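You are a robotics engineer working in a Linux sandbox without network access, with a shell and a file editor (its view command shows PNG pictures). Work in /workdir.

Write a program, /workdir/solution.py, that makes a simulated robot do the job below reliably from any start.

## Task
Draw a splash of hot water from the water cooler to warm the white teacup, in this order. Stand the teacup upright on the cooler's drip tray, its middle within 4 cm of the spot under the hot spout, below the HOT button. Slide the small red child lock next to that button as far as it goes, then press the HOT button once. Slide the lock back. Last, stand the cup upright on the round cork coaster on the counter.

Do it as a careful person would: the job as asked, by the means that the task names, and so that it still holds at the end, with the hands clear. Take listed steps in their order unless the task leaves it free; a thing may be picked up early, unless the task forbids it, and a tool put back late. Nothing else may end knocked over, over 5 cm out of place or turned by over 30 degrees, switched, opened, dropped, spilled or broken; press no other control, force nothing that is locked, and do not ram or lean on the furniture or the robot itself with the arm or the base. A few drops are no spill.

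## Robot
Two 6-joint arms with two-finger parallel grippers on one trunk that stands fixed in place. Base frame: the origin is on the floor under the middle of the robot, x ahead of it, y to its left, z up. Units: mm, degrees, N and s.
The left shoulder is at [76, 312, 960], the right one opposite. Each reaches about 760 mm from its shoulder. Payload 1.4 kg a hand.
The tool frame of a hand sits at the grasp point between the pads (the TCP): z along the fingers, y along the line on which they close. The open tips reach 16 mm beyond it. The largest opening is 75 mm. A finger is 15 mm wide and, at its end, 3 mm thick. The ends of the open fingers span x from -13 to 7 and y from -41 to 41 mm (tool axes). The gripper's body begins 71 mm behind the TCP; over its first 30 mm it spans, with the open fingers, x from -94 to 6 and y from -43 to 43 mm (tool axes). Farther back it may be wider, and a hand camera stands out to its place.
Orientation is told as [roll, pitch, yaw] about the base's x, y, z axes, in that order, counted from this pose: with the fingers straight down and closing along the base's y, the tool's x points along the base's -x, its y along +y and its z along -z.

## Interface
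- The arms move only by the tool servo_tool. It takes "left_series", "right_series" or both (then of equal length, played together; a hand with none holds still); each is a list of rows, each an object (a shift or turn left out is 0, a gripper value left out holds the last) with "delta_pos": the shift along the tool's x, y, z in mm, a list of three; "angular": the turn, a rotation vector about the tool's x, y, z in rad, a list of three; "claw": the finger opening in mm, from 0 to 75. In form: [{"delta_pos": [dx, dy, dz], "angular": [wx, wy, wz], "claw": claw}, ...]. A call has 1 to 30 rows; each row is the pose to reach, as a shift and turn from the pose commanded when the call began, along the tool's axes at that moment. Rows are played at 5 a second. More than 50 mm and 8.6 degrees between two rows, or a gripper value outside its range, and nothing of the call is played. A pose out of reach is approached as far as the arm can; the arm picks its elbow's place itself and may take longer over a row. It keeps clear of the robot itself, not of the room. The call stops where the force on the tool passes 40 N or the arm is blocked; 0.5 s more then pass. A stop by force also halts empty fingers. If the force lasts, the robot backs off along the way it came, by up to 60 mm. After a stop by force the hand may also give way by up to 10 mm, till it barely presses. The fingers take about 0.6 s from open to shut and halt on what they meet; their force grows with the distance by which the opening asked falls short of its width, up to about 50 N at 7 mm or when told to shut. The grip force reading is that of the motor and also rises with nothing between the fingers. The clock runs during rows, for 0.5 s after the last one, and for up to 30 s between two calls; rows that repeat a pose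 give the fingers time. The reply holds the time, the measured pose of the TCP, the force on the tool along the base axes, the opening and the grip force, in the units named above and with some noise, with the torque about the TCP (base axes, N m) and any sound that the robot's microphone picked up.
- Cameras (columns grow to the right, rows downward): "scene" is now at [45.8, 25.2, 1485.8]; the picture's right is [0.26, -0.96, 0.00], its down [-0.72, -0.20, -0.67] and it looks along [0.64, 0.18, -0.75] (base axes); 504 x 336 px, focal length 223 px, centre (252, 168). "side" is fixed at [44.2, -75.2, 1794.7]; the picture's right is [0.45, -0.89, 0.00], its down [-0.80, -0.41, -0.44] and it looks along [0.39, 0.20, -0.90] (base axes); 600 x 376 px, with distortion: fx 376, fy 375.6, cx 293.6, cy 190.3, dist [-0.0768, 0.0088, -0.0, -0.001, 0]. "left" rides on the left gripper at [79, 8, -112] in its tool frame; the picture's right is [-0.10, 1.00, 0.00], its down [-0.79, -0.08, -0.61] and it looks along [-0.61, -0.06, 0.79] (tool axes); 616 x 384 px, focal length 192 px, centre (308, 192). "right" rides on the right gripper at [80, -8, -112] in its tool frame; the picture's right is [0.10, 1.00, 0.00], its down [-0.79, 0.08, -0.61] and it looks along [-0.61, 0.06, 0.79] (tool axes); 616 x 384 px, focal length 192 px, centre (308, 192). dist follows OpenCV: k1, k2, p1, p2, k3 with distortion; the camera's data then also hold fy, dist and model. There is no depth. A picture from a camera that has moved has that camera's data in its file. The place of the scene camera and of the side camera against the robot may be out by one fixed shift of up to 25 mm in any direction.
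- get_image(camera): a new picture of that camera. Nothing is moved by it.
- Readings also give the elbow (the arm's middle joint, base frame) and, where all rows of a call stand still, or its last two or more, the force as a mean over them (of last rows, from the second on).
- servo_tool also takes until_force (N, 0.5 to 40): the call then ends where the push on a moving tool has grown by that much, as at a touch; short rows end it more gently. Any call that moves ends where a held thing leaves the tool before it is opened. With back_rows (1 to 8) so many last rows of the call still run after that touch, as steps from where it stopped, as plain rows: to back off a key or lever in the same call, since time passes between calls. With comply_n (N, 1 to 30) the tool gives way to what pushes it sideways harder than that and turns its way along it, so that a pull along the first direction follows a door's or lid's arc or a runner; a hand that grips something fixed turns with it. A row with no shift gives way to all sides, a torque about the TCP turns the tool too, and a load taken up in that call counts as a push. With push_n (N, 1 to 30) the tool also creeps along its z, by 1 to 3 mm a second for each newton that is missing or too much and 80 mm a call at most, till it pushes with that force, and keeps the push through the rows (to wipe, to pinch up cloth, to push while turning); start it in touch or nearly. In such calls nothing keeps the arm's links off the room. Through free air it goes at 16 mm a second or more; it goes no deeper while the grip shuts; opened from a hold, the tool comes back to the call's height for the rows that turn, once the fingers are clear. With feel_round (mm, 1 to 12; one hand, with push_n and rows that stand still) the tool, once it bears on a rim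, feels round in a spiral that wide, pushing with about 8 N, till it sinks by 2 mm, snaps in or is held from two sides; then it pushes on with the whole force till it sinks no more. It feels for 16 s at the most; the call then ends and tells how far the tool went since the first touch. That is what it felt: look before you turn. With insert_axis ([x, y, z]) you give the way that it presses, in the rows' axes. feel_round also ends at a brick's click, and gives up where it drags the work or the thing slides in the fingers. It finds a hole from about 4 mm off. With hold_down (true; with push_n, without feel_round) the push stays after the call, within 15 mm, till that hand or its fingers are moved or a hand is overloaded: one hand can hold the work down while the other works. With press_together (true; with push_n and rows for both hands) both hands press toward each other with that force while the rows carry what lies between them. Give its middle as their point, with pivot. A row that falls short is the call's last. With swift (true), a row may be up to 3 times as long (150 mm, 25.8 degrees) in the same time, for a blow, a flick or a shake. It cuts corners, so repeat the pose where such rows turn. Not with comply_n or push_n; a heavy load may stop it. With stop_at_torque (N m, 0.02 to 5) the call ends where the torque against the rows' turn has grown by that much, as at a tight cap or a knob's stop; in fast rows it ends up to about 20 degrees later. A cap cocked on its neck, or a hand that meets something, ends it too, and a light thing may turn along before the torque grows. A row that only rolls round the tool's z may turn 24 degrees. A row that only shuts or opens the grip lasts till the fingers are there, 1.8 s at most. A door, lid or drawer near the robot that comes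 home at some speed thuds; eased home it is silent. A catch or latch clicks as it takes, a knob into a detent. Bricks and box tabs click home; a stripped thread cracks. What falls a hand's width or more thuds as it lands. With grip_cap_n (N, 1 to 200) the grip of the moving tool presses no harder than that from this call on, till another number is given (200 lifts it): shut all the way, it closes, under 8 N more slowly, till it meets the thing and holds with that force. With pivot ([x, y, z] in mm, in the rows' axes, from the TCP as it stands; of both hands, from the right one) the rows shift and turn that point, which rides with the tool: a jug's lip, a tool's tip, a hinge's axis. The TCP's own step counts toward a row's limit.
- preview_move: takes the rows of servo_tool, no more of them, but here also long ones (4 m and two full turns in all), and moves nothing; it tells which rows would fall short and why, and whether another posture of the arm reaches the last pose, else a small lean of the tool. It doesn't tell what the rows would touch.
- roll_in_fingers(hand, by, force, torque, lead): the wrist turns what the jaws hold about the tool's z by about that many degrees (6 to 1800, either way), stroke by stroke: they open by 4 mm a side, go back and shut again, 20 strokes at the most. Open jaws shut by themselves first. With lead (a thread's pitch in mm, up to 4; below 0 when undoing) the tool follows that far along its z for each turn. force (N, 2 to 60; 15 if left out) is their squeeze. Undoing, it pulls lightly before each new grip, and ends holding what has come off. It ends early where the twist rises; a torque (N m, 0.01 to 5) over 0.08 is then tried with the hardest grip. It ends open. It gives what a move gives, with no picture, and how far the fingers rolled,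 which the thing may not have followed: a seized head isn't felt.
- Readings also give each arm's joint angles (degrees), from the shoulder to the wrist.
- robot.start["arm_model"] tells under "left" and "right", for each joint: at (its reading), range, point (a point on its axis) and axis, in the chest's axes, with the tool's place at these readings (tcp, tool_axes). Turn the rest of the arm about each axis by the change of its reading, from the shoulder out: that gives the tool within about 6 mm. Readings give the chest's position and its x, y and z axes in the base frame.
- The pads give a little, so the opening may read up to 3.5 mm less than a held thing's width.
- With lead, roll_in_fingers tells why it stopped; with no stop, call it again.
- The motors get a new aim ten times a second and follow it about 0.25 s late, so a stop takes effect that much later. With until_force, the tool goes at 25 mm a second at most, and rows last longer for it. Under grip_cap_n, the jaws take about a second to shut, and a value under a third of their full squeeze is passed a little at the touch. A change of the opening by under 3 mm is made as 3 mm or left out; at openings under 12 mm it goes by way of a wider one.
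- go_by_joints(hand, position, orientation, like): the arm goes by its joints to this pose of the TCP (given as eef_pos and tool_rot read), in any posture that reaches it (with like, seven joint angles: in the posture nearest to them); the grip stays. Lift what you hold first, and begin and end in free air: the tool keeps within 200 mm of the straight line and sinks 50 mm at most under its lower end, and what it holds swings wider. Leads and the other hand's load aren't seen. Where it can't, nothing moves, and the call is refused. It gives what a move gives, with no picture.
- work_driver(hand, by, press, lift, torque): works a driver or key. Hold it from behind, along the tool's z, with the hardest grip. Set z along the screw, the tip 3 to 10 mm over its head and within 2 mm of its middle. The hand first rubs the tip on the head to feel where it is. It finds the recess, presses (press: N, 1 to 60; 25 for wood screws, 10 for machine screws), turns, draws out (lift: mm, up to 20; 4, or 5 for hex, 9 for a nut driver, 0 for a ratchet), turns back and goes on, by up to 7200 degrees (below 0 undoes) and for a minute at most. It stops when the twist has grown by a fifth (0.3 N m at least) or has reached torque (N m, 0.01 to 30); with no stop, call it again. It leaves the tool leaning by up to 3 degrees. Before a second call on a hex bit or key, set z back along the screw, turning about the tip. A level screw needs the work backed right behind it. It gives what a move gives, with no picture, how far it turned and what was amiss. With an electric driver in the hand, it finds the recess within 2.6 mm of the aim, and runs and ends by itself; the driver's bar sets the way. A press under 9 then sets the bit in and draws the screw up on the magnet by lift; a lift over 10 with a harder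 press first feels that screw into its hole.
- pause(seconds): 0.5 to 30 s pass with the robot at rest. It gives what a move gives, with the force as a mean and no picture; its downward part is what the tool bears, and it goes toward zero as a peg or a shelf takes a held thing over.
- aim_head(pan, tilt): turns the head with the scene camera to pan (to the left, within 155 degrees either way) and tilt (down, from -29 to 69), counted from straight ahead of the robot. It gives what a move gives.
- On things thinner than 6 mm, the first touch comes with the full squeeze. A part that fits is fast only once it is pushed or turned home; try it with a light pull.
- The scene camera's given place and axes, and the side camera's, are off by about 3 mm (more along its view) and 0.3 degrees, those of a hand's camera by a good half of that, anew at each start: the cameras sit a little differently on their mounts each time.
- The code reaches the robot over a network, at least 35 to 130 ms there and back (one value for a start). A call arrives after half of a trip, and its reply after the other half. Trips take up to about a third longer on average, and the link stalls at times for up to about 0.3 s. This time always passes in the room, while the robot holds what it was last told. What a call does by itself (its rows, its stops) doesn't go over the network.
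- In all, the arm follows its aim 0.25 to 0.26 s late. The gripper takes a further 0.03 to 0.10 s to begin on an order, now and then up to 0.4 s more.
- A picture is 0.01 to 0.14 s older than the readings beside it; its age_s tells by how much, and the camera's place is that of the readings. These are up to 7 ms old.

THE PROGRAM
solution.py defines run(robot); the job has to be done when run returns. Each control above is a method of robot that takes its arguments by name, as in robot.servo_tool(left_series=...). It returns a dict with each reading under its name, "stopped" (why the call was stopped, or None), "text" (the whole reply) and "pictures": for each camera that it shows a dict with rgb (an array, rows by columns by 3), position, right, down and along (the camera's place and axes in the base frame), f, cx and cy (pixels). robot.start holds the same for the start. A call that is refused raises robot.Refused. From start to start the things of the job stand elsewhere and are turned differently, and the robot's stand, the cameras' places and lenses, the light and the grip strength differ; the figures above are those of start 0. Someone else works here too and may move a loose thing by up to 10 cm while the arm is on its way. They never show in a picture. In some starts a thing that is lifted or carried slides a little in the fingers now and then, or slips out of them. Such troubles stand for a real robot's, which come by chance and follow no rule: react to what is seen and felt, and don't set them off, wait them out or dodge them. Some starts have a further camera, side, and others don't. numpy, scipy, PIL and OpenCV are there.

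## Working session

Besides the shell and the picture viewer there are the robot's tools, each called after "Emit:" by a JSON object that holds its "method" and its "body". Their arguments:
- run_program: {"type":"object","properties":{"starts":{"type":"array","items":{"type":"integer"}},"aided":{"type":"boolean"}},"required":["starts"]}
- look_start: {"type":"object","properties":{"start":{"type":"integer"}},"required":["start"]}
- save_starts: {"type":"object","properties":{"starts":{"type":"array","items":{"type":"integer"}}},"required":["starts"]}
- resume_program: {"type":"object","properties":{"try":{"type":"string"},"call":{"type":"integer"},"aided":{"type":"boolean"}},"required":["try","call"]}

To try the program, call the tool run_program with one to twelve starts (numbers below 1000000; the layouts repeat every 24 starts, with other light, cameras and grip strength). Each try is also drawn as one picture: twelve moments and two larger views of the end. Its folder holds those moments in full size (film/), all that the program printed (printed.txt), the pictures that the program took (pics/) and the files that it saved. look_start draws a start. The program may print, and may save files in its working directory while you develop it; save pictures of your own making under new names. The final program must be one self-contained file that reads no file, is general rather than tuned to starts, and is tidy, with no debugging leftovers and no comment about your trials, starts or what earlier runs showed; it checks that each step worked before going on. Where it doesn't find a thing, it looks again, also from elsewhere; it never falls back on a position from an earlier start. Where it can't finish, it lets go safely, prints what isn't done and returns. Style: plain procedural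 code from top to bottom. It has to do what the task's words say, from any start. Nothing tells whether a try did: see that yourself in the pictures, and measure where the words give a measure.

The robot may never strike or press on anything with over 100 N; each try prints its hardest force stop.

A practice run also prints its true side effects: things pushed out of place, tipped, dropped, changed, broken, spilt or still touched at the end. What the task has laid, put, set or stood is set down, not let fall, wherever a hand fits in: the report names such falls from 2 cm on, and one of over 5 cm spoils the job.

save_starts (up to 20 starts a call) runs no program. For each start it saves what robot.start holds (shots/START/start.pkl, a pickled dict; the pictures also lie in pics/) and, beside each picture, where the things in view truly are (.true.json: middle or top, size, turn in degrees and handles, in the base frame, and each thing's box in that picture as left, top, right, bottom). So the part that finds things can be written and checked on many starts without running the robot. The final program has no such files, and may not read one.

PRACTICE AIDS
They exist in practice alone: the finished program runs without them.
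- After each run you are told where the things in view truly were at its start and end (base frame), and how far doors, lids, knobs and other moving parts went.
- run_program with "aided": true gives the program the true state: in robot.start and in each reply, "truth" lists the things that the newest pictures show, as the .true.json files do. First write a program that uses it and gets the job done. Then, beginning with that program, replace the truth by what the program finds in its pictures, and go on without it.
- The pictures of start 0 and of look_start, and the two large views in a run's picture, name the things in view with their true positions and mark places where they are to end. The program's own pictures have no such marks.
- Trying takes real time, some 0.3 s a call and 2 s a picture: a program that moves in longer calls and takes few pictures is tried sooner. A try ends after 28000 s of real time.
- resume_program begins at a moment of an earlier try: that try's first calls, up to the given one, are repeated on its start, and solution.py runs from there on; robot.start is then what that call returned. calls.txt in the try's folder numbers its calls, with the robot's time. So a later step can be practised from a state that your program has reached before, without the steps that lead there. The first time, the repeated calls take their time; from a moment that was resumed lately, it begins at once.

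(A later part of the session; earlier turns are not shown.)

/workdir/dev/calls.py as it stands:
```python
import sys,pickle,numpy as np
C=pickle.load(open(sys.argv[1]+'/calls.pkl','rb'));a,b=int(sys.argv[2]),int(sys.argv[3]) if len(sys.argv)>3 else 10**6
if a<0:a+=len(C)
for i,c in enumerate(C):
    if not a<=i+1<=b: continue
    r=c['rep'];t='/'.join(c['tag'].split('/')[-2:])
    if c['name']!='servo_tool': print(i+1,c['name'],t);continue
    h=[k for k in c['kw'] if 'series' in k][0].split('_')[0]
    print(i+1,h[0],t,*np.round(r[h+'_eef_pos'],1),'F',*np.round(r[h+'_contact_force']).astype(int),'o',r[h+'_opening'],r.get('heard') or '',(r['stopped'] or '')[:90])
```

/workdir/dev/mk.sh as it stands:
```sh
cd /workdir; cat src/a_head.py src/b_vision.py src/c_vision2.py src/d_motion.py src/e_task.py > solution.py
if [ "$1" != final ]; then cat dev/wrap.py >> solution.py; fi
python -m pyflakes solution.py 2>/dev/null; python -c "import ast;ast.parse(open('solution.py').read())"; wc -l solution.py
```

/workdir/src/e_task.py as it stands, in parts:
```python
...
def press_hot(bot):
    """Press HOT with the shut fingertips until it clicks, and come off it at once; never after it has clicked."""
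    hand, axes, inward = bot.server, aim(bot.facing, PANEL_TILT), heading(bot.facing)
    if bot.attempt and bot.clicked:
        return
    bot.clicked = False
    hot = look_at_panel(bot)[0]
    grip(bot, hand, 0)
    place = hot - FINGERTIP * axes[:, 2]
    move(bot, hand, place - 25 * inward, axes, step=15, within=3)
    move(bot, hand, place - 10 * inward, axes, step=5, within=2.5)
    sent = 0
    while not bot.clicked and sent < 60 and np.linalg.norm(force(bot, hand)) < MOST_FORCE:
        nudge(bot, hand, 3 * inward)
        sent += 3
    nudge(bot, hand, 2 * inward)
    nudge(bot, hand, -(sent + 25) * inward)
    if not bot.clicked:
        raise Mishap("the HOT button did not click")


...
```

Emit:
{"method": "run_program", "body": {"starts": [80,81,82,83,84,85], "aided": true}}

```text
start 80: the program ran to its end; ended at 320 s after 278 calls; force stops 0; side effects: none; picture: runs/015_start80/film.png
truly, at the start (base frame, mm): teacup middle [369.0, 308.0, 941.0], turned -73.0 degrees; tray under the hot spout top [585.0, -180.0, 600.0], turned -90.0 degrees; water cooler child lock middle [512.0, -115.0, 900.0], slid to -0.0 (shut 0.0, open 22.0); water cooler hot button middle [516.0, -180.0, 900.0], slid to -0.0 (shut 0.0, open 3.0); cork coaster middle [577.0, 420.0, 913.0], turned -92.0 degrees; water cooler cold button middle [516.0, -300.0, 900.0], slid to -0.0 (shut 0.0, open 3.0); dishwasher start button middle [316.0, 731.0, 815.0], slid to -0.0 (shut 0.0, open 3.0); water bill envelope middle [510.0, 663.0, 911.0], turned 20.0 degrees; end cabinet drawer middle [518.0, 429.0, 776.0], slid to 0.0 (shut 0.0, open 420.0); power bill envelope middle [540.0, 683.0, 914.0], turned -10.0 degrees; dishwasher cancel button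 middle [316.0, 801.0, 815.0], slid to -0.0 (shut 0.0, open 3.0); empty five-gallon jug middle [690.0, -250.0, 1242.0], turned 0.0 degrees
truly, at the end (base frame, mm): teacup middle [570.0, 418.0, 947.0], turned -166.0 degrees; tray under the hot spout top [585.0, -180.0, 600.0], turned -90.0 degrees; water cooler child lock middle [512.0, -115.0, 900.0], slid to -0.0 (shut 0.0, open 22.0); water cooler hot button middle [516.0, -180.0, 900.0], slid to -0.0 (shut 0.0, open 3.0); cork coaster middle [577.0, 420.0, 913.0], turned -92.0 degrees; dishwasher start button middle [316.0, 731.0, 815.0], slid to -0.0 (shut 0.0, open 3.0); water bill envelope middle [510.0, 663.0, 911.0], turned 20.0 degrees; dishwasher cancel button middle [316.0, 801.0, 815.0], slid to -0.0 (shut 0.0, open 3.0); power bill envelope middle [540.0, 683.0, 914.0], turned -10.0 degrees; end cabinet drawer middle [518.0, 429.0, 776.0], slid to 0.0 (shut 0.0, open 420.0); water cooler cold button middle [516.0, -300.0, 900.0], slid to -0.0 (shut 0.0, open 3.0)
truly, parts that move: water cooler child lock slides from 0 (shut) to 22 (open) mm: -0 at the start, -0 to 22 on the way, -0 at the end; water cooler hot button slides from 0 (shut) to 3 (open) mm: -0 at the start, -0 to 3 on the way, -0 at the end; water cooler cold button slides from 0 (shut) to 3 (open) mm: -0 at the start, -0 to -0 on the way, -0 at the end; dishwasher start button slides from 0 (shut) to 3 (open) mm: -0 at the start, -0 to -0 on the way, -0 at the end; end cabinet drawer slides from 0 (shut) to 420 (open) mm: 0 at the start, 0 to 0 on the way, 0 at the end; dishwasher cancel button slides from 0 (shut) to 3 (open) mm: -0 at the start, -0 to -0 on the way, -0 at the end; water cooler door turns from 0 (shut) to 100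 (open) degrees: 0 at the start, 0 to 0 on the way, 0 at the end
Done: the cup stands on the coaster with its splash of hot water.

start 81: the program ran to its end; ended at 383 s after 307 calls; force stops 0; side effects: none; picture: runs/015_start81/film.png
truly, at the start (base frame, mm): teacup middle [355.0, 280.0, 941.0], turned 73.0 degrees; tray under the hot spout top [585.0, -180.0, 600.0], turned -90.0 degrees; water cooler child lock middle [512.0, -115.0, 900.0], slid to -0.0 (shut 0.0, open 22.0); water cooler hot button middle [516.0, -180.0, 900.0], slid to -0.0 (shut 0.0, open 3.0); cork coaster middle [527.0, 354.0, 913.0], turned -169.0 degrees; water cooler cold button middle [516.0, -300.0, 900.0], slid to -0.0 (shut 0.0, open 3.0); water bill envelope middle [510.0, 569.0, 911.0], turned 20.0 degrees; power bill envelope middle [540.0, 589.0, 914.0], turned -10.0 degrees; dishwasher start button middle [316.0, 731.0, 815.0], slid to -0.0 (shut 0.0, open 3.0); end cabinet drawer middle [518.0, 429.0, 776.0], slid to 0.0 (shut 0.0, open 420.0); dishwasher cancel button middle [316.0, 801.0, 815.0], slid to -0.0 (shut 0.0, open 3.0); empty five-gallon jug middle [690.0, -250.0, 1242.0], turned 0.0 degrees
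truly, at the end (base frame, mm): teacup middle [526.0, 355.0, 947.0], turned -175.0 degrees; tray under the hot spout top [585.0, -180.0, 600.0], turned -90.0 degrees; water cooler child lock middle [512.0, -115.0, 900.0], slid to -0.0 (shut 0.0, open 22.0); water cooler hot button middle [516.0, -180.0, 900.0], slid to -0.0 (shut 0.0, open 3.0); cork coaster middle [527.0, 354.0, 913.0], turned -169.0 degrees; dishwasher start button middle [316.0, 731.0, 815.0], slid to -0.0 (shut 0.0, open 3.0); water bill envelope middle [510.0, 569.0, 911.0], turned 20.0 degrees; power bill envelope middle [540.0, 589.0, 914.0], turned -10.0 degrees; water cooler cold button middle [516.0, -300.0, 900.0], slid to -0.0 (shut 0.0, open 3.0); end cabinet drawer middle [518.0, 429.0, 776.0], slid to 0.0 (shut 0.0, open 420.0)
truly, parts that move: water cooler child lock slides from 0 (shut) to 22 (open) mm: -0 at the start, -0 to 22 on the way, -0 at the end; water cooler hot button slides from 0 (shut) to 3 (open) mm: -0 at the start, -0 to 3 on the way, -0 at the end; water cooler cold button slides from 0 (shut) to 3 (open) mm: -0 at the start, -0 to -0 on the way, -0 at the end; dishwasher start button slides from 0 (shut) to 3 (open) mm: -0 at the start, -0 to -0 on the way, -0 at the end; end cabinet drawer slides from 0 (shut) to 420 (open) mm: 0 at the start, 0 to 0 on the way, 0 at the end; dishwasher cancel button slides from 0 (shut) to 3 (open) mm: -0 at the start, -0 to -0 on the way, -0 at the end; water cooler door turns from 0 (shut) to 100 (open) degrees: 0 at the start, 0 to 0 on the way, 0 at the end
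Trouble: the fingers missed the cup.
Done: the cup stands on the coaster with its splash of hot water.

start 82: the program ran to its end; ended at 316 s after 258 calls; force stops 0; side effects: none; picture: runs/015_start82/film.png
truly, at the start (base frame, mm): teacup middle [522.0, 270.0, 941.0], turned 12.0 degrees; tray under the hot spout top [585.0, -180.0, 600.0], turned -90.0 degrees; water cooler child lock middle [512.0, -115.0, 900.0], slid to -0.0 (shut 0.0, open 22.0); water cooler hot button middle [516.0, -180.0, 900.0], slid to -0.0 (shut 0.0, open 3.0); cork coaster middle [398.0, 471.0, 913.0], turned 15.0 degrees; water cooler cold button middle [516.0, -300.0, 900.0], slid to -0.0 (shut 0.0, open 3.0); water bill envelope middle [510.0, 633.0, 911.0], turned 20.0 degrees; dishwasher start button middle [316.0, 731.0, 815.0], slid to -0.0 (shut 0.0, open 3.0); power bill envelope middle [540.0, 653.0, 914.0], turned -10.0 degrees; end cabinet drawer middle [518.0, 429.0, 776.0], slid to 0.0 (shut 0.0, open 420.0); dishwasher cancel button middle [316.0, 801.0, 815.0], slid to -0.0 (shut 0.0, open 3.0); empty five-gallon jug middle [690.0, -250.0, 1242.0], turned 0.0 degrees
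truly, at the end (base frame, mm): teacup middle [389.0, 467.0, 947.0], turned -152.0 degrees; tray under the hot spout top [585.0, -180.0, 600.0], turned -90.0 degrees; water cooler child lock middle [512.0, -115.0, 900.0], slid to -0.0 (shut 0.0, open 22.0); water cooler hot button middle [516.0, -180.0, 900.0], slid to -0.0 (shut 0.0, open 3.0); cork coaster middle [398.0, 471.0, 913.0], turned 15.0 degrees; dishwasher start button middle [316.0, 731.0, 815.0], slid to -0.0 (shut 0.0, open 3.0); water bill envelope middle [510.0, 633.0, 911.0], turned 20.0 degrees; power bill envelope middle [540.0, 653.0, 914.0], turned -10.0 degrees; dishwasher cancel button middle [316.0, 801.0, 815.0], slid to -0.0 (shut 0.0, open 3.0); water cooler cold button middle [516.0, -300.0, 900.0], slid to -0.0 (shut 0.0, open 3.0); end cabinet drawer middle [518.0, 429.0, 776.0], slid to 0.0 (shut 0.0, open 420.0)
truly, parts that move: water cooler child lock slides from 0 (shut) to 22 (open) mm: -0 at the start, -0 to 22 on the way, -0 at the end; water cooler hot button slides from 0 (shut) to 3 (open) mm: -0 at the start, -0 to 3 on the way, -0 at the end; water cooler cold button slides from 0 (shut) to 3 (open) mm: -0 at the start, -0 to -0 on the way, -0 at the end; dishwasher start button slides from 0 (shut) to 3 (open) mm: -0 at the start, -0 to -0 on the way, -0 at the end; end cabinet drawer slides from 0 (shut) to 420 (open) mm: 0 at the start, 0 to 0 on the way, 0 at the end; dishwasher cancel button slides from 0 (shut) to 3 (open) mm: -0 at the start, -0 to -0 on the way, -0 at the end; water cooler door turns from 0 (shut) to 100 (open) degrees: 0 at the start, 0 to 0 on the way, 0 at the end
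Done: the cup stands on the coaster with its splash of hot water.

start 83: the program ran to its end; ended at 327 s after 275 calls; force stops 0; side effects: none; picture: runs/015_start83/film.png
truly, at the start (base frame, mm): teacup middle [417.0, 390.0, 941.0], turned 13.0 degrees; tray under the hot spout top [585.0, -180.0, 600.0], turned -90.0 degrees; water cooler child lock middle [512.0, -115.0, 900.0], slid to -0.0 (shut 0.0, open 22.0); water cooler hot button middle [516.0, -180.0, 900.0], slid to -0.0 (shut 0.0, open 3.0); cork coaster middle [598.0, 512.0, 913.0], turned 84.0 degrees; water cooler cold button middle [516.0, -300.0, 900.0], slid to -0.0 (shut 0.0, open 3.0); dishwasher start button middle [316.0, 731.0, 815.0], slid to -0.0 (shut 0.0, open 3.0); water bill envelope middle [510.0, 678.0, 911.0], turned 20.0 degrees; end cabinet drawer middle [518.0, 429.0, 776.0], slid to 0.0 (shut 0.0, open 420.0); power bill envelope middle [540.0, 698.0, 914.0], turned -10.0 degrees; dishwasher cancel button middle [316.0, 801.0, 815.0], slid to -0.0 (shut 0.0, open 3.0); empty five-gallon jug middle [690.0, -250.0, 1242.0], turned 0.0 degrees
truly, at the end (base frame, mm): teacup middle [588.0, 507.0, 947.0], turned -160.0 degrees; tray under the hot spout top [585.0, -180.0, 600.0], turned -90.0 degrees; water cooler child lock middle [512.0, -115.0, 900.0], slid to -0.0 (shut 0.0, open 22.0); water cooler hot button middle [516.0, -180.0, 900.0], slid to -0.0 (shut 0.0, open 3.0); cork coaster middle [598.0, 512.0, 913.0], turned 84.0 degrees; dishwasher start button middle [316.0, 731.0, 815.0], slid to -0.0 (shut 0.0, open 3.0); water bill envelope middle [510.0, 678.0, 911.0], turned 20.0 degrees; dishwasher cancel button middle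 [316.0, 801.0, 815.0], slid to -0.0 (shut 0.0, open 3.0); power bill envelope middle [540.0, 698.0, 914.0], turned -10.0 degrees; water cooler cold button middle [516.0, -300.0, 900.0], slid to -0.0 (shut 0.0, open 3.0); end cabinet drawer middle [518.0, 429.0, 776.0], slid to 0.0 (shut 0.0, open 420.0)
truly, parts that move: water cooler child lock slides from 0 (shut) to 22 (open) mm: -0 at the start, -0 to 22 on the way, -0 at the end; water cooler hot button slides from 0 (shut) to 3 (open) mm: -0 at the start, -0 to 3 on the way, -0 at the end; water cooler cold button slides from 0 (shut) to 3 (open) mm: -0 at the start, -0 to -0 on the way, -0 at the end; dishwasher start button slides from 0 (shut) to 3 (open) mm: -0 at the start, -0 to -0 on the way, -0 at the end; end cabinet drawer slides from 0 (shut) to 420 (open) mm: 0 at the start, 0 to 0 on the way, 0 at the end; dishwasher cancel button slides from 0 (shut) to 3 (open) mm: -0 at the start, -0 to -0 on the way, -0 at the end; water cooler door turns from 0 (shut) to 100 (open) degrees: 0 at the start, 0 to 0 on the way, 0 at the end
Done: the cup stands on the coaster with its splash of hot water.

start 84: the program ran to its end; ended at 311 s after 263 calls; force stops 0; side effects: none; picture: runs/015_start84/film.png
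truly, at the start (base frame, mm): teacup middle [344.0, 284.0, 941.0], turned 177.0 degrees; tray under the hot spout top [585.0, -180.0, 600.0], turned -90.0 degrees; water cooler child lock middle [512.0, -115.0, 900.0], slid to -0.0 (shut 0.0, open 22.0); water cooler hot button middle [516.0, -180.0, 900.0], slid to -0.0 (shut 0.0, open 3.0); cork coaster middle [501.0, 319.0, 913.0], turned 179.0 degrees; water cooler cold button middle [516.0, -300.0, 900.0], slid to -0.0 (shut 0.0, open 3.0); dishwasher start button middle [316.0, 731.0, 815.0], slid to -0.0 (shut 0.0, open 3.0); water bill envelope middle [558.0, 600.0, 911.0], turned 20.0 degrees; end cabinet drawer middle [518.0, 429.0, 776.0], slid to 0.0 (shut 0.0, open 420.0); power bill envelope middle [588.0, 620.0, 914.0], turned -10.0 degrees; dishwasher cancel button middle [316.0, 801.0, 815.0], slid to -0.0 (shut 0.0, open 3.0); empty five-gallon jug middle [690.0, -250.0, 1242.0], turned 0.0 degrees
truly, at the end (base frame, mm): teacup middle [497.0, 323.0, 947.0], turned -179.0 degrees; tray under the hot spout top [585.0, -180.0, 600.0], turned -90.0 degrees; water cooler child lock middle [512.0, -115.0, 900.0], slid to -0.0 (shut 0.0, open 22.0); water cooler hot button middle [516.0, -180.0, 900.0], slid to -0.0 (shut 0.0, open 3.0); cork coaster middle [501.0, 319.0, 913.0], turned 179.0 degrees; dishwasher start button middle [316.0, 731.0, 815.0], slid to -0.0 (shut 0.0, open 3.0); water bill envelope middle [558.0, 600.0, 911.0], turned 20.0 degrees; water cooler cold button middle [516.0, -300.0, 900.0], slid to -0.0 (shut 0.0, open 3.0); power bill envelope middle [588.0, 620.0, 914.0], turned -10.0 degrees; end cabinet drawer middle [518.0, 429.0, 776.0], slid to 0.0 (shut 0.0,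 open 420.0)
truly, parts that move: water cooler child lock slides from 0 (shut) to 22 (open) mm: -0 at the start, -0 to 22 on the way, -0 at the end; water cooler hot button slides from 0 (shut) to 3 (open) mm: -0 at the start, -0 to 3 on the way, -0 at the end; water cooler cold button slides from 0 (shut) to 3 (open) mm: -0 at the start, -0 to -0 on the way, -0 at the end; dishwasher start button slides from 0 (shut) to 3 (open) mm: -0 at the start, -0 to -0 on the way, -0 at the end; end cabinet drawer slides from 0 (shut) to 420 (open) mm: 0 at the start, 0 to 0 on the way, 0 at the end; dishwasher cancel button slides from 0 (shut) to 3 (open) mm: -0 at the start, -0 to -0 on the way, -0 at the end; water cooler door turns from 0 (shut) to 100 (open) degrees: 0 at the start, 0 to 0 on the way, 0 at the end
Done: the cup stands on the coaster with its splash of hot water.

start 85: the program ran to its end; ended at 322 s after 265 calls; force stops 0; side effects: none; picture: runs/015_start85/film.png
truly, at the start (base frame, mm): teacup middle [559.0, 310.0, 941.0], turned 109.0 degrees; tray under the hot spout top [585.0, -180.0, 600.0], turned -90.0 degrees; water cooler child lock middle [512.0, -115.0, 900.0], slid to -0.0 (shut 0.0, open 22.0); water cooler hot button middle [516.0, -180.0, 900.0], slid to -0.0 (shut 0.0, open 3.0); cork coaster middle [427.0, 439.0, 913.0], turned -168.0 degrees; water cooler cold button middle [516.0, -300.0, 900.0], slid to -0.0 (shut 0.0, open 3.0); dishwasher start button middle [316.0, 731.0, 815.0], slid to -0.0 (shut 0.0, open 3.0); water bill envelope middle [552.0, 600.0, 911.0], turned 20.0 degrees; end cabinet drawer middle [518.0, 429.0, 776.0], slid to 0.0 (shut 0.0, open 420.0); power bill envelope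 middle [582.0, 620.0, 914.0], turned -10.0 degrees; dishwasher cancel button middle [316.0, 801.0, 815.0], slid to -0.0 (shut 0.0, open 3.0); empty five-gallon jug middle [690.0, -250.0, 1242.0], turned 0.0 degrees
truly, at the end (base frame, mm): teacup middle [425.0, 432.0, 947.0], turned -154.0 degrees; tray under the hot spout top [585.0, -180.0, 600.0], turned -90.0 degrees; water cooler child lock middle [512.0, -115.0, 900.0], slid to -0.0 (shut 0.0, open 22.0); water cooler hot button middle [516.0, -180.0, 900.0], slid to -0.0 (shut 0.0, open 3.0); cork coaster middle [427.0, 439.0, 913.0], turned -168.0 degrees; dishwasher start button middle [316.0, 731.0, 815.0], slid to -0.0 (shut 0.0, open 3.0); water bill envelope middle [552.0, 600.0, 911.0], turned 20.0 degrees; dishwasher cancel button middle [316.0, 801.0, 815.0], slid to -0.0 (shut 0.0, open 3.0); water cooler cold button middle [516.0, -300.0, 900.0], slid to -0.0 (shut 0.0, open 3.0); power bill envelope middle [582.0, 620.0, 914.0], turned -10.0 degrees; end cabinet drawer middle [518.0, 429.0, 776.0], slid to 0.0 (shut 0.0, open 420.0)
truly, parts that move: water cooler child lock slides from 0 (shut) to 22 (open) mm: -0 at the start, -0 to 22 on the way, -0 at the end; water cooler hot button slides from 0 (shut) to 3 (open) mm: -0 at the start, -0 to 2.8 on the way, -0 at the end; water cooler cold button slides from 0 (shut) to 3 (open) mm: -0 at the start, -0 to -0 on the way, -0 at the end; dishwasher start button slides from 0 (shut) to 3 (open) mm: -0 at the start, -0 to -0 on the way, -0 at the end; end cabinet drawer slides from 0 (shut) to 420 (open) mm: 0 at the start, 0 to 0 on the way, 0 at the end; dishwasher cancel button slides from 0 (shut) to 3 (open) mm: -0 at the start, -0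 to -0 on the way, -0 at the end; water cooler door turns from 0 (shut) to 100 (open) degrees: 0 at the start, 0 to 0 on the way, 0 at the end
Done: the cup stands on the coaster with its splash of hot water.
```

```bash
cd /workdir && cat > dev/an.py <<'E'
import sys,pickle,glob,numpy as np
np.set_printoptions(precision=0,suppress=True,linewidth=170)
for run in sorted(sum((glob.glob('runs/'+q) for q in sys.argv[1].split(',')),[])):
    C=pickle.load(open(run+'/calls.pkl','rb'));L=pickle.load(open(run+'/log.pkl','rb'));o=[]
    def T(rep): return {t['name']:t for t in rep.get('truth',[])}
    for e in L:
        t=T(e['rep'])
        if e['tag'].endswith('cup_to_tray/close_look') and 'found' in e and 'teacup' in t:
            o.append(f"tray {np.array(t['teacup']['centre'])[:2]-t['tray under the hot spout']['top'][:2]}")
    tilt=max([T(c['rep']).get('teacup',{}).get('tilt',0) for c in C]+[0])
    F=[(round(np.linalg.norm(c['rep'][h+'_contact_force'])),c['tag'].split('/')[-3:][0]) for c in C if c['name']=='servo_tool' for h in('left','right') if h+'_series' in c['kw']]
    G=[]
    for c in C:
        if c['tag'].endswith('close_on_cup/grip'):
            h=[k for k in c['kw'] if 'series' in k][0].split('_')[0];G.append(f"{h[0]}{c['rep'][h+'_opening']:.0f}")
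    q=[e['found']['quality'] for e in L if 'found' in e]
    print(run[5:],*o,'tilt',tilt,'F',max(F),'grips',*G,'minq %.2f'%min(q),'looks',sum('close_look' in e['tag'] for e in L),'/',len(q),'panel',sum('panel' in e['tag'] for e in L),'heard',[c['rep']['heard'] for c in C if c['rep'].get('heard') and c['rep']['heard']!='click' and c['rep']['heard']!=['click']][:3])
E
python dev/an.py '015*'; python - <<'E'
import pickle
C=pickle.load(open('/workdir/runs/015_start81/calls.pkl','rb'))
print([(i+1,c['tag']) for i,c in enumerate(C) if 'close_on_cup' in c['tag']], [i+1 for i,c in enumerate(C) if 'withdraw' in c['tag']])
print([ (i+1,c['rep']['heard']) for i,c in enumerate(C) if c['rep'].get('heard')])
E
```

```text
015_start80 tray [-7.  1.] tilt 7 F (16, 'slide_lock') grips l5 r11 r11 l11 minq 1.31 looks 11 / 10 panel 5 heard []
015_start81 tray [-3. -4.] tilt 6 F (17, 'cup_to_coaster') grips l0 l5 r11 r11 l11 minq 1.20 looks 13 / 13 panel 5 heard []
015_start82 tray [-11.   4.] tilt 6 F (15, 'slide_lock') grips l5 r11 r11 l11 minq 1.11 looks 11 / 11 panel 5 heard []
015_start83 tray [-8. -5.] tilt 11 F (18, 'cup_to_coaster') grips l4 r13 r11 l11 minq 1.11 looks 12 / 11 panel 5 heard []
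015_start84 tray [-5. -4.] tilt 8 F (16, 'cup_to_coaster') grips l5 r11 r11 l11 minq 1.26 looks 10 / 10 panel 5 heard []
015_start85 tray [-9. -5.] tilt 7 F (17, 'cup_to_coaster') grips l4 r11 r11 l11 minq 1.20 looks 11 / 10 panel 5 heard []
[(30, 'cup_to_tray/fetch_from_counter/turn_cup/close_on_cup/grip'), (51, 'cup_to_tray/fetch_from_counter/turn_cup/close_on_cup/grip'), (88, 'cup_to_tray/fetch_from_counter/take_handle/close_on_cup/grip'), (233, 'cup_to_coaster/fetch_from_tray/take_handle/close_on_cup/grip'), (279, 'cup_to_coaster/fetch_from_counter/take_handle/close_on_cup/grip')] [31, 32, 33, 34, 35, 36, 37]
[(146, 'click'), (171, 'click'), (200, 'click')]
```

```bash
cd /workdir && python dev/calls.py runs/015_start81 19 32 | cut -c1-100; python dev/calls.py runs/015_start81 44 52 | cut -c1-100; python - <<'E'
import pickle,numpy as np
np.set_printoptions(precision=1,suppress=True)
L=pickle.load(open('/workdir/runs/015_start81/log.pkl','rb'))
for i,e in enumerate(L[2:9]): print(e['call'],e['tag'].split('/')[-3:],[(t['centre'],t['yaw']) for t in e['rep']['truth'] if t['name']=='teacup'],e.get('found'))
E
python dev/calls.py runs/015_start85 160 178 | cut -c1-100
```

```text
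19 pause locate_cup/search_room
20 get_image locate_cup/search_room
21 l swing_toward/move 327.0 413.8 1059.3 F -2 0 -4 o 75.0  
22 l swing_toward/move 345.2 255.8 1059.8 F -3 1 -4 o 75.0  
23 l close_look/move 347.9 252.2 1057.8 F -3 2 -4 o 75.0  
24 get_image inspect_cup/close_look
25 l turn_cup/grip 348.3 252.0 1057.4 F -3 1 -2 o 42.0  
26 l close_look/move 312.1 268.0 1030.9 F 3 -1 2 o 42.0  
27 get_image sight_before_grasp/close_look
28 l turn_cup/move 309.4 269.6 993.2 F 2 0 2 o 42.0  
29 l turn_cup/move 313.2 269.7 966.8 F 2 -2 2 o 42.0  
30 l close_on_cup/grip 312.4 269.9 965.2 F 2 -1 1 o 0.0  
31 l withdraw/grip 312.2 268.9 965.2 F 0 1 2 o 25.0  
32 l withdraw/move 312.1 270.1 1032.4 F -2 0 -4 o 25.0  
44 l close_look/move 402.9 325.3 1059.5 F -6 0 -6 o 25.0  
45 get_image inspect_cup/close_look
46 l turn_cup/grip 403.0 325.3 1059.6 F -3 0 -2 o 42.0  
47 l close_look/move 360.6 339.3 1032.4 F 0 1 1 o 42.0  
48 get_image sight_before_grasp/close_look
49 l turn_cup/move 355.5 336.1 986.3 F -1 1 0 o 42.0  
50 l turn_cup/move 357.9 335.9 960.5 F 1 -1 2 o 42.0  
51 l close_on_cup/grip 358.2 336.4 958.7 F 1 0 1 o 5.0  
52 l turn_cup/move 352.0 335.6 986.0 F -2 2 -6 o 5.0  
20 ['fetch_from_counter', 'locate_cup', 'search_room'] [([355.0, 280.0, 941.0], 73.0)] None
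24 ['fetch_from_counter', 'inspect_cup', 'close_look'] [([355.0, 280.0, 941.0], 73.0)] {'pose': array([343.8, 273.5, 976. ,   2. ,   3. ]), 'quality': np.float64(1.632991364944658), 'place': array([348. , 270.7, 975.2]), 'what': 'the cup'}
27 ['turn_cup', 'sight_before_grasp', 'close_look'] [([355.0, 280.0, 941.0], 73.0)] {'pose': array([352. , 272.9, 971.6,   1. ,   0.5]), 'quality': np.float64(1.6428143478977177), 'place': array([352.6, 271.9, 971.9]), 'what': 'the cup'}
42 ['fetch_from_counter', 'locate_cup', 'search_room'] [([406.0, 351.0, 941.0], 75.0)] None
45 ['fetch_from_counter', 'inspect_cup', 'close_look'] [([406.0, 351.0, 941.0], 75.0)] {'pose': array([393.3, 340.4, 975.4,   1.2,   3. ]), 'quality': np.float64(1.7574811723090562), 'place': array([397.7, 338.6, 974.7]), 'what': 'the cup'}
48 ['turn_cup', 'sight_before_grasp', 'close_look'] [([406.0, 351.0, 941.0], 75.0)] {'pose': array([396.1, 333.6, 965.8,  -0.4,   1.3]), 'quality': np.float64(1.497167022984609), 'place': array([397.7, 334.1, 966.6]), 'what': 'the cup'}
69 ['fetch_from_counter', 'inspect_cup', 'close_look'] [([357.0, 249.0, 941.0], -79.0)] {'pose': array([345.8, 266.6, 975.3,   1.6,   3.2]), 'quality': np.float64(1.6304424285413255), 'place': array([350. , 264.5, 974.9]), 'what': 'the cup'}
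160 r feel/nudge 495.0 -110.1 927.8 F 0 -1 1 o 19.4  
161 r feel/nudge 495.0 -110.1 927.8 F 1 1 2 o 19.4  
162 r feel/nudge 495.3 -110.9 926.8 F 0 0 4 o 19.4  
163 r feel/nudge 495.0 -110.7 925.3 F -2 -3 6 o 19.2  
164 r feel/nudge 495.1 -110.7 923.6 F -1 -1 3 o 19.2  
165 r feel/nudge 495.0 -111.0 920.2 F -1 -1 4 o 19.2  
166 r feel/nudge 495.3 -111.5 916.5 F -2 0 4 o 19.2  
167 r feel/nudge 494.9 -110.6 913.7 F 0 0 2 o 19.2  
168 r feel/nudge 495.3 -111.1 910.8 F -1 0 3 o 19.2  
169 r feel/nudge 495.0 -111.0 907.9 F -1 -1 2 o 19.2  
170 r feel/nudge 495.1 -110.8 905.4 F -1 0 4 o 19.2 click 
171 r feel/nudge 495.2 -111.0 905.2 F -2 -1 5 o 19.0  
172 r feel/nudge 495.0 -110.8 904.9 F -2 -1 4 o 19.0  
173 r feel/nudge 494.9 -111.3 904.6 F -2 -2 5 o 18.8  
174 r feel/nudge 494.5 -110.8 905.5 F 1 -1 0 o 18.8  
175 r slide_lock/grip 494.4 -112.5 903.8 F 1 1 -1 o 37.8  
176 r slide_lock/nudge 458.0 -112.2 898.3 F 4 3 -1 o 37.8  
177 r look_at_panel/grip 458.0 -112.2 898.2 F 3 2 -2 o 37.8  
178 r look_at_panel/move 454.1 -118.5 949.1 F -2 -2 -5 o 37.8  
```

```bash
cd /workdir && sed -i 's/    nudge(bot, hand, 2 \* inward)/    nudge(bot, hand, 3 * inward)/' src/e_task.py && sh dev/mk.sh
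```

```text
1021 solution.py
```

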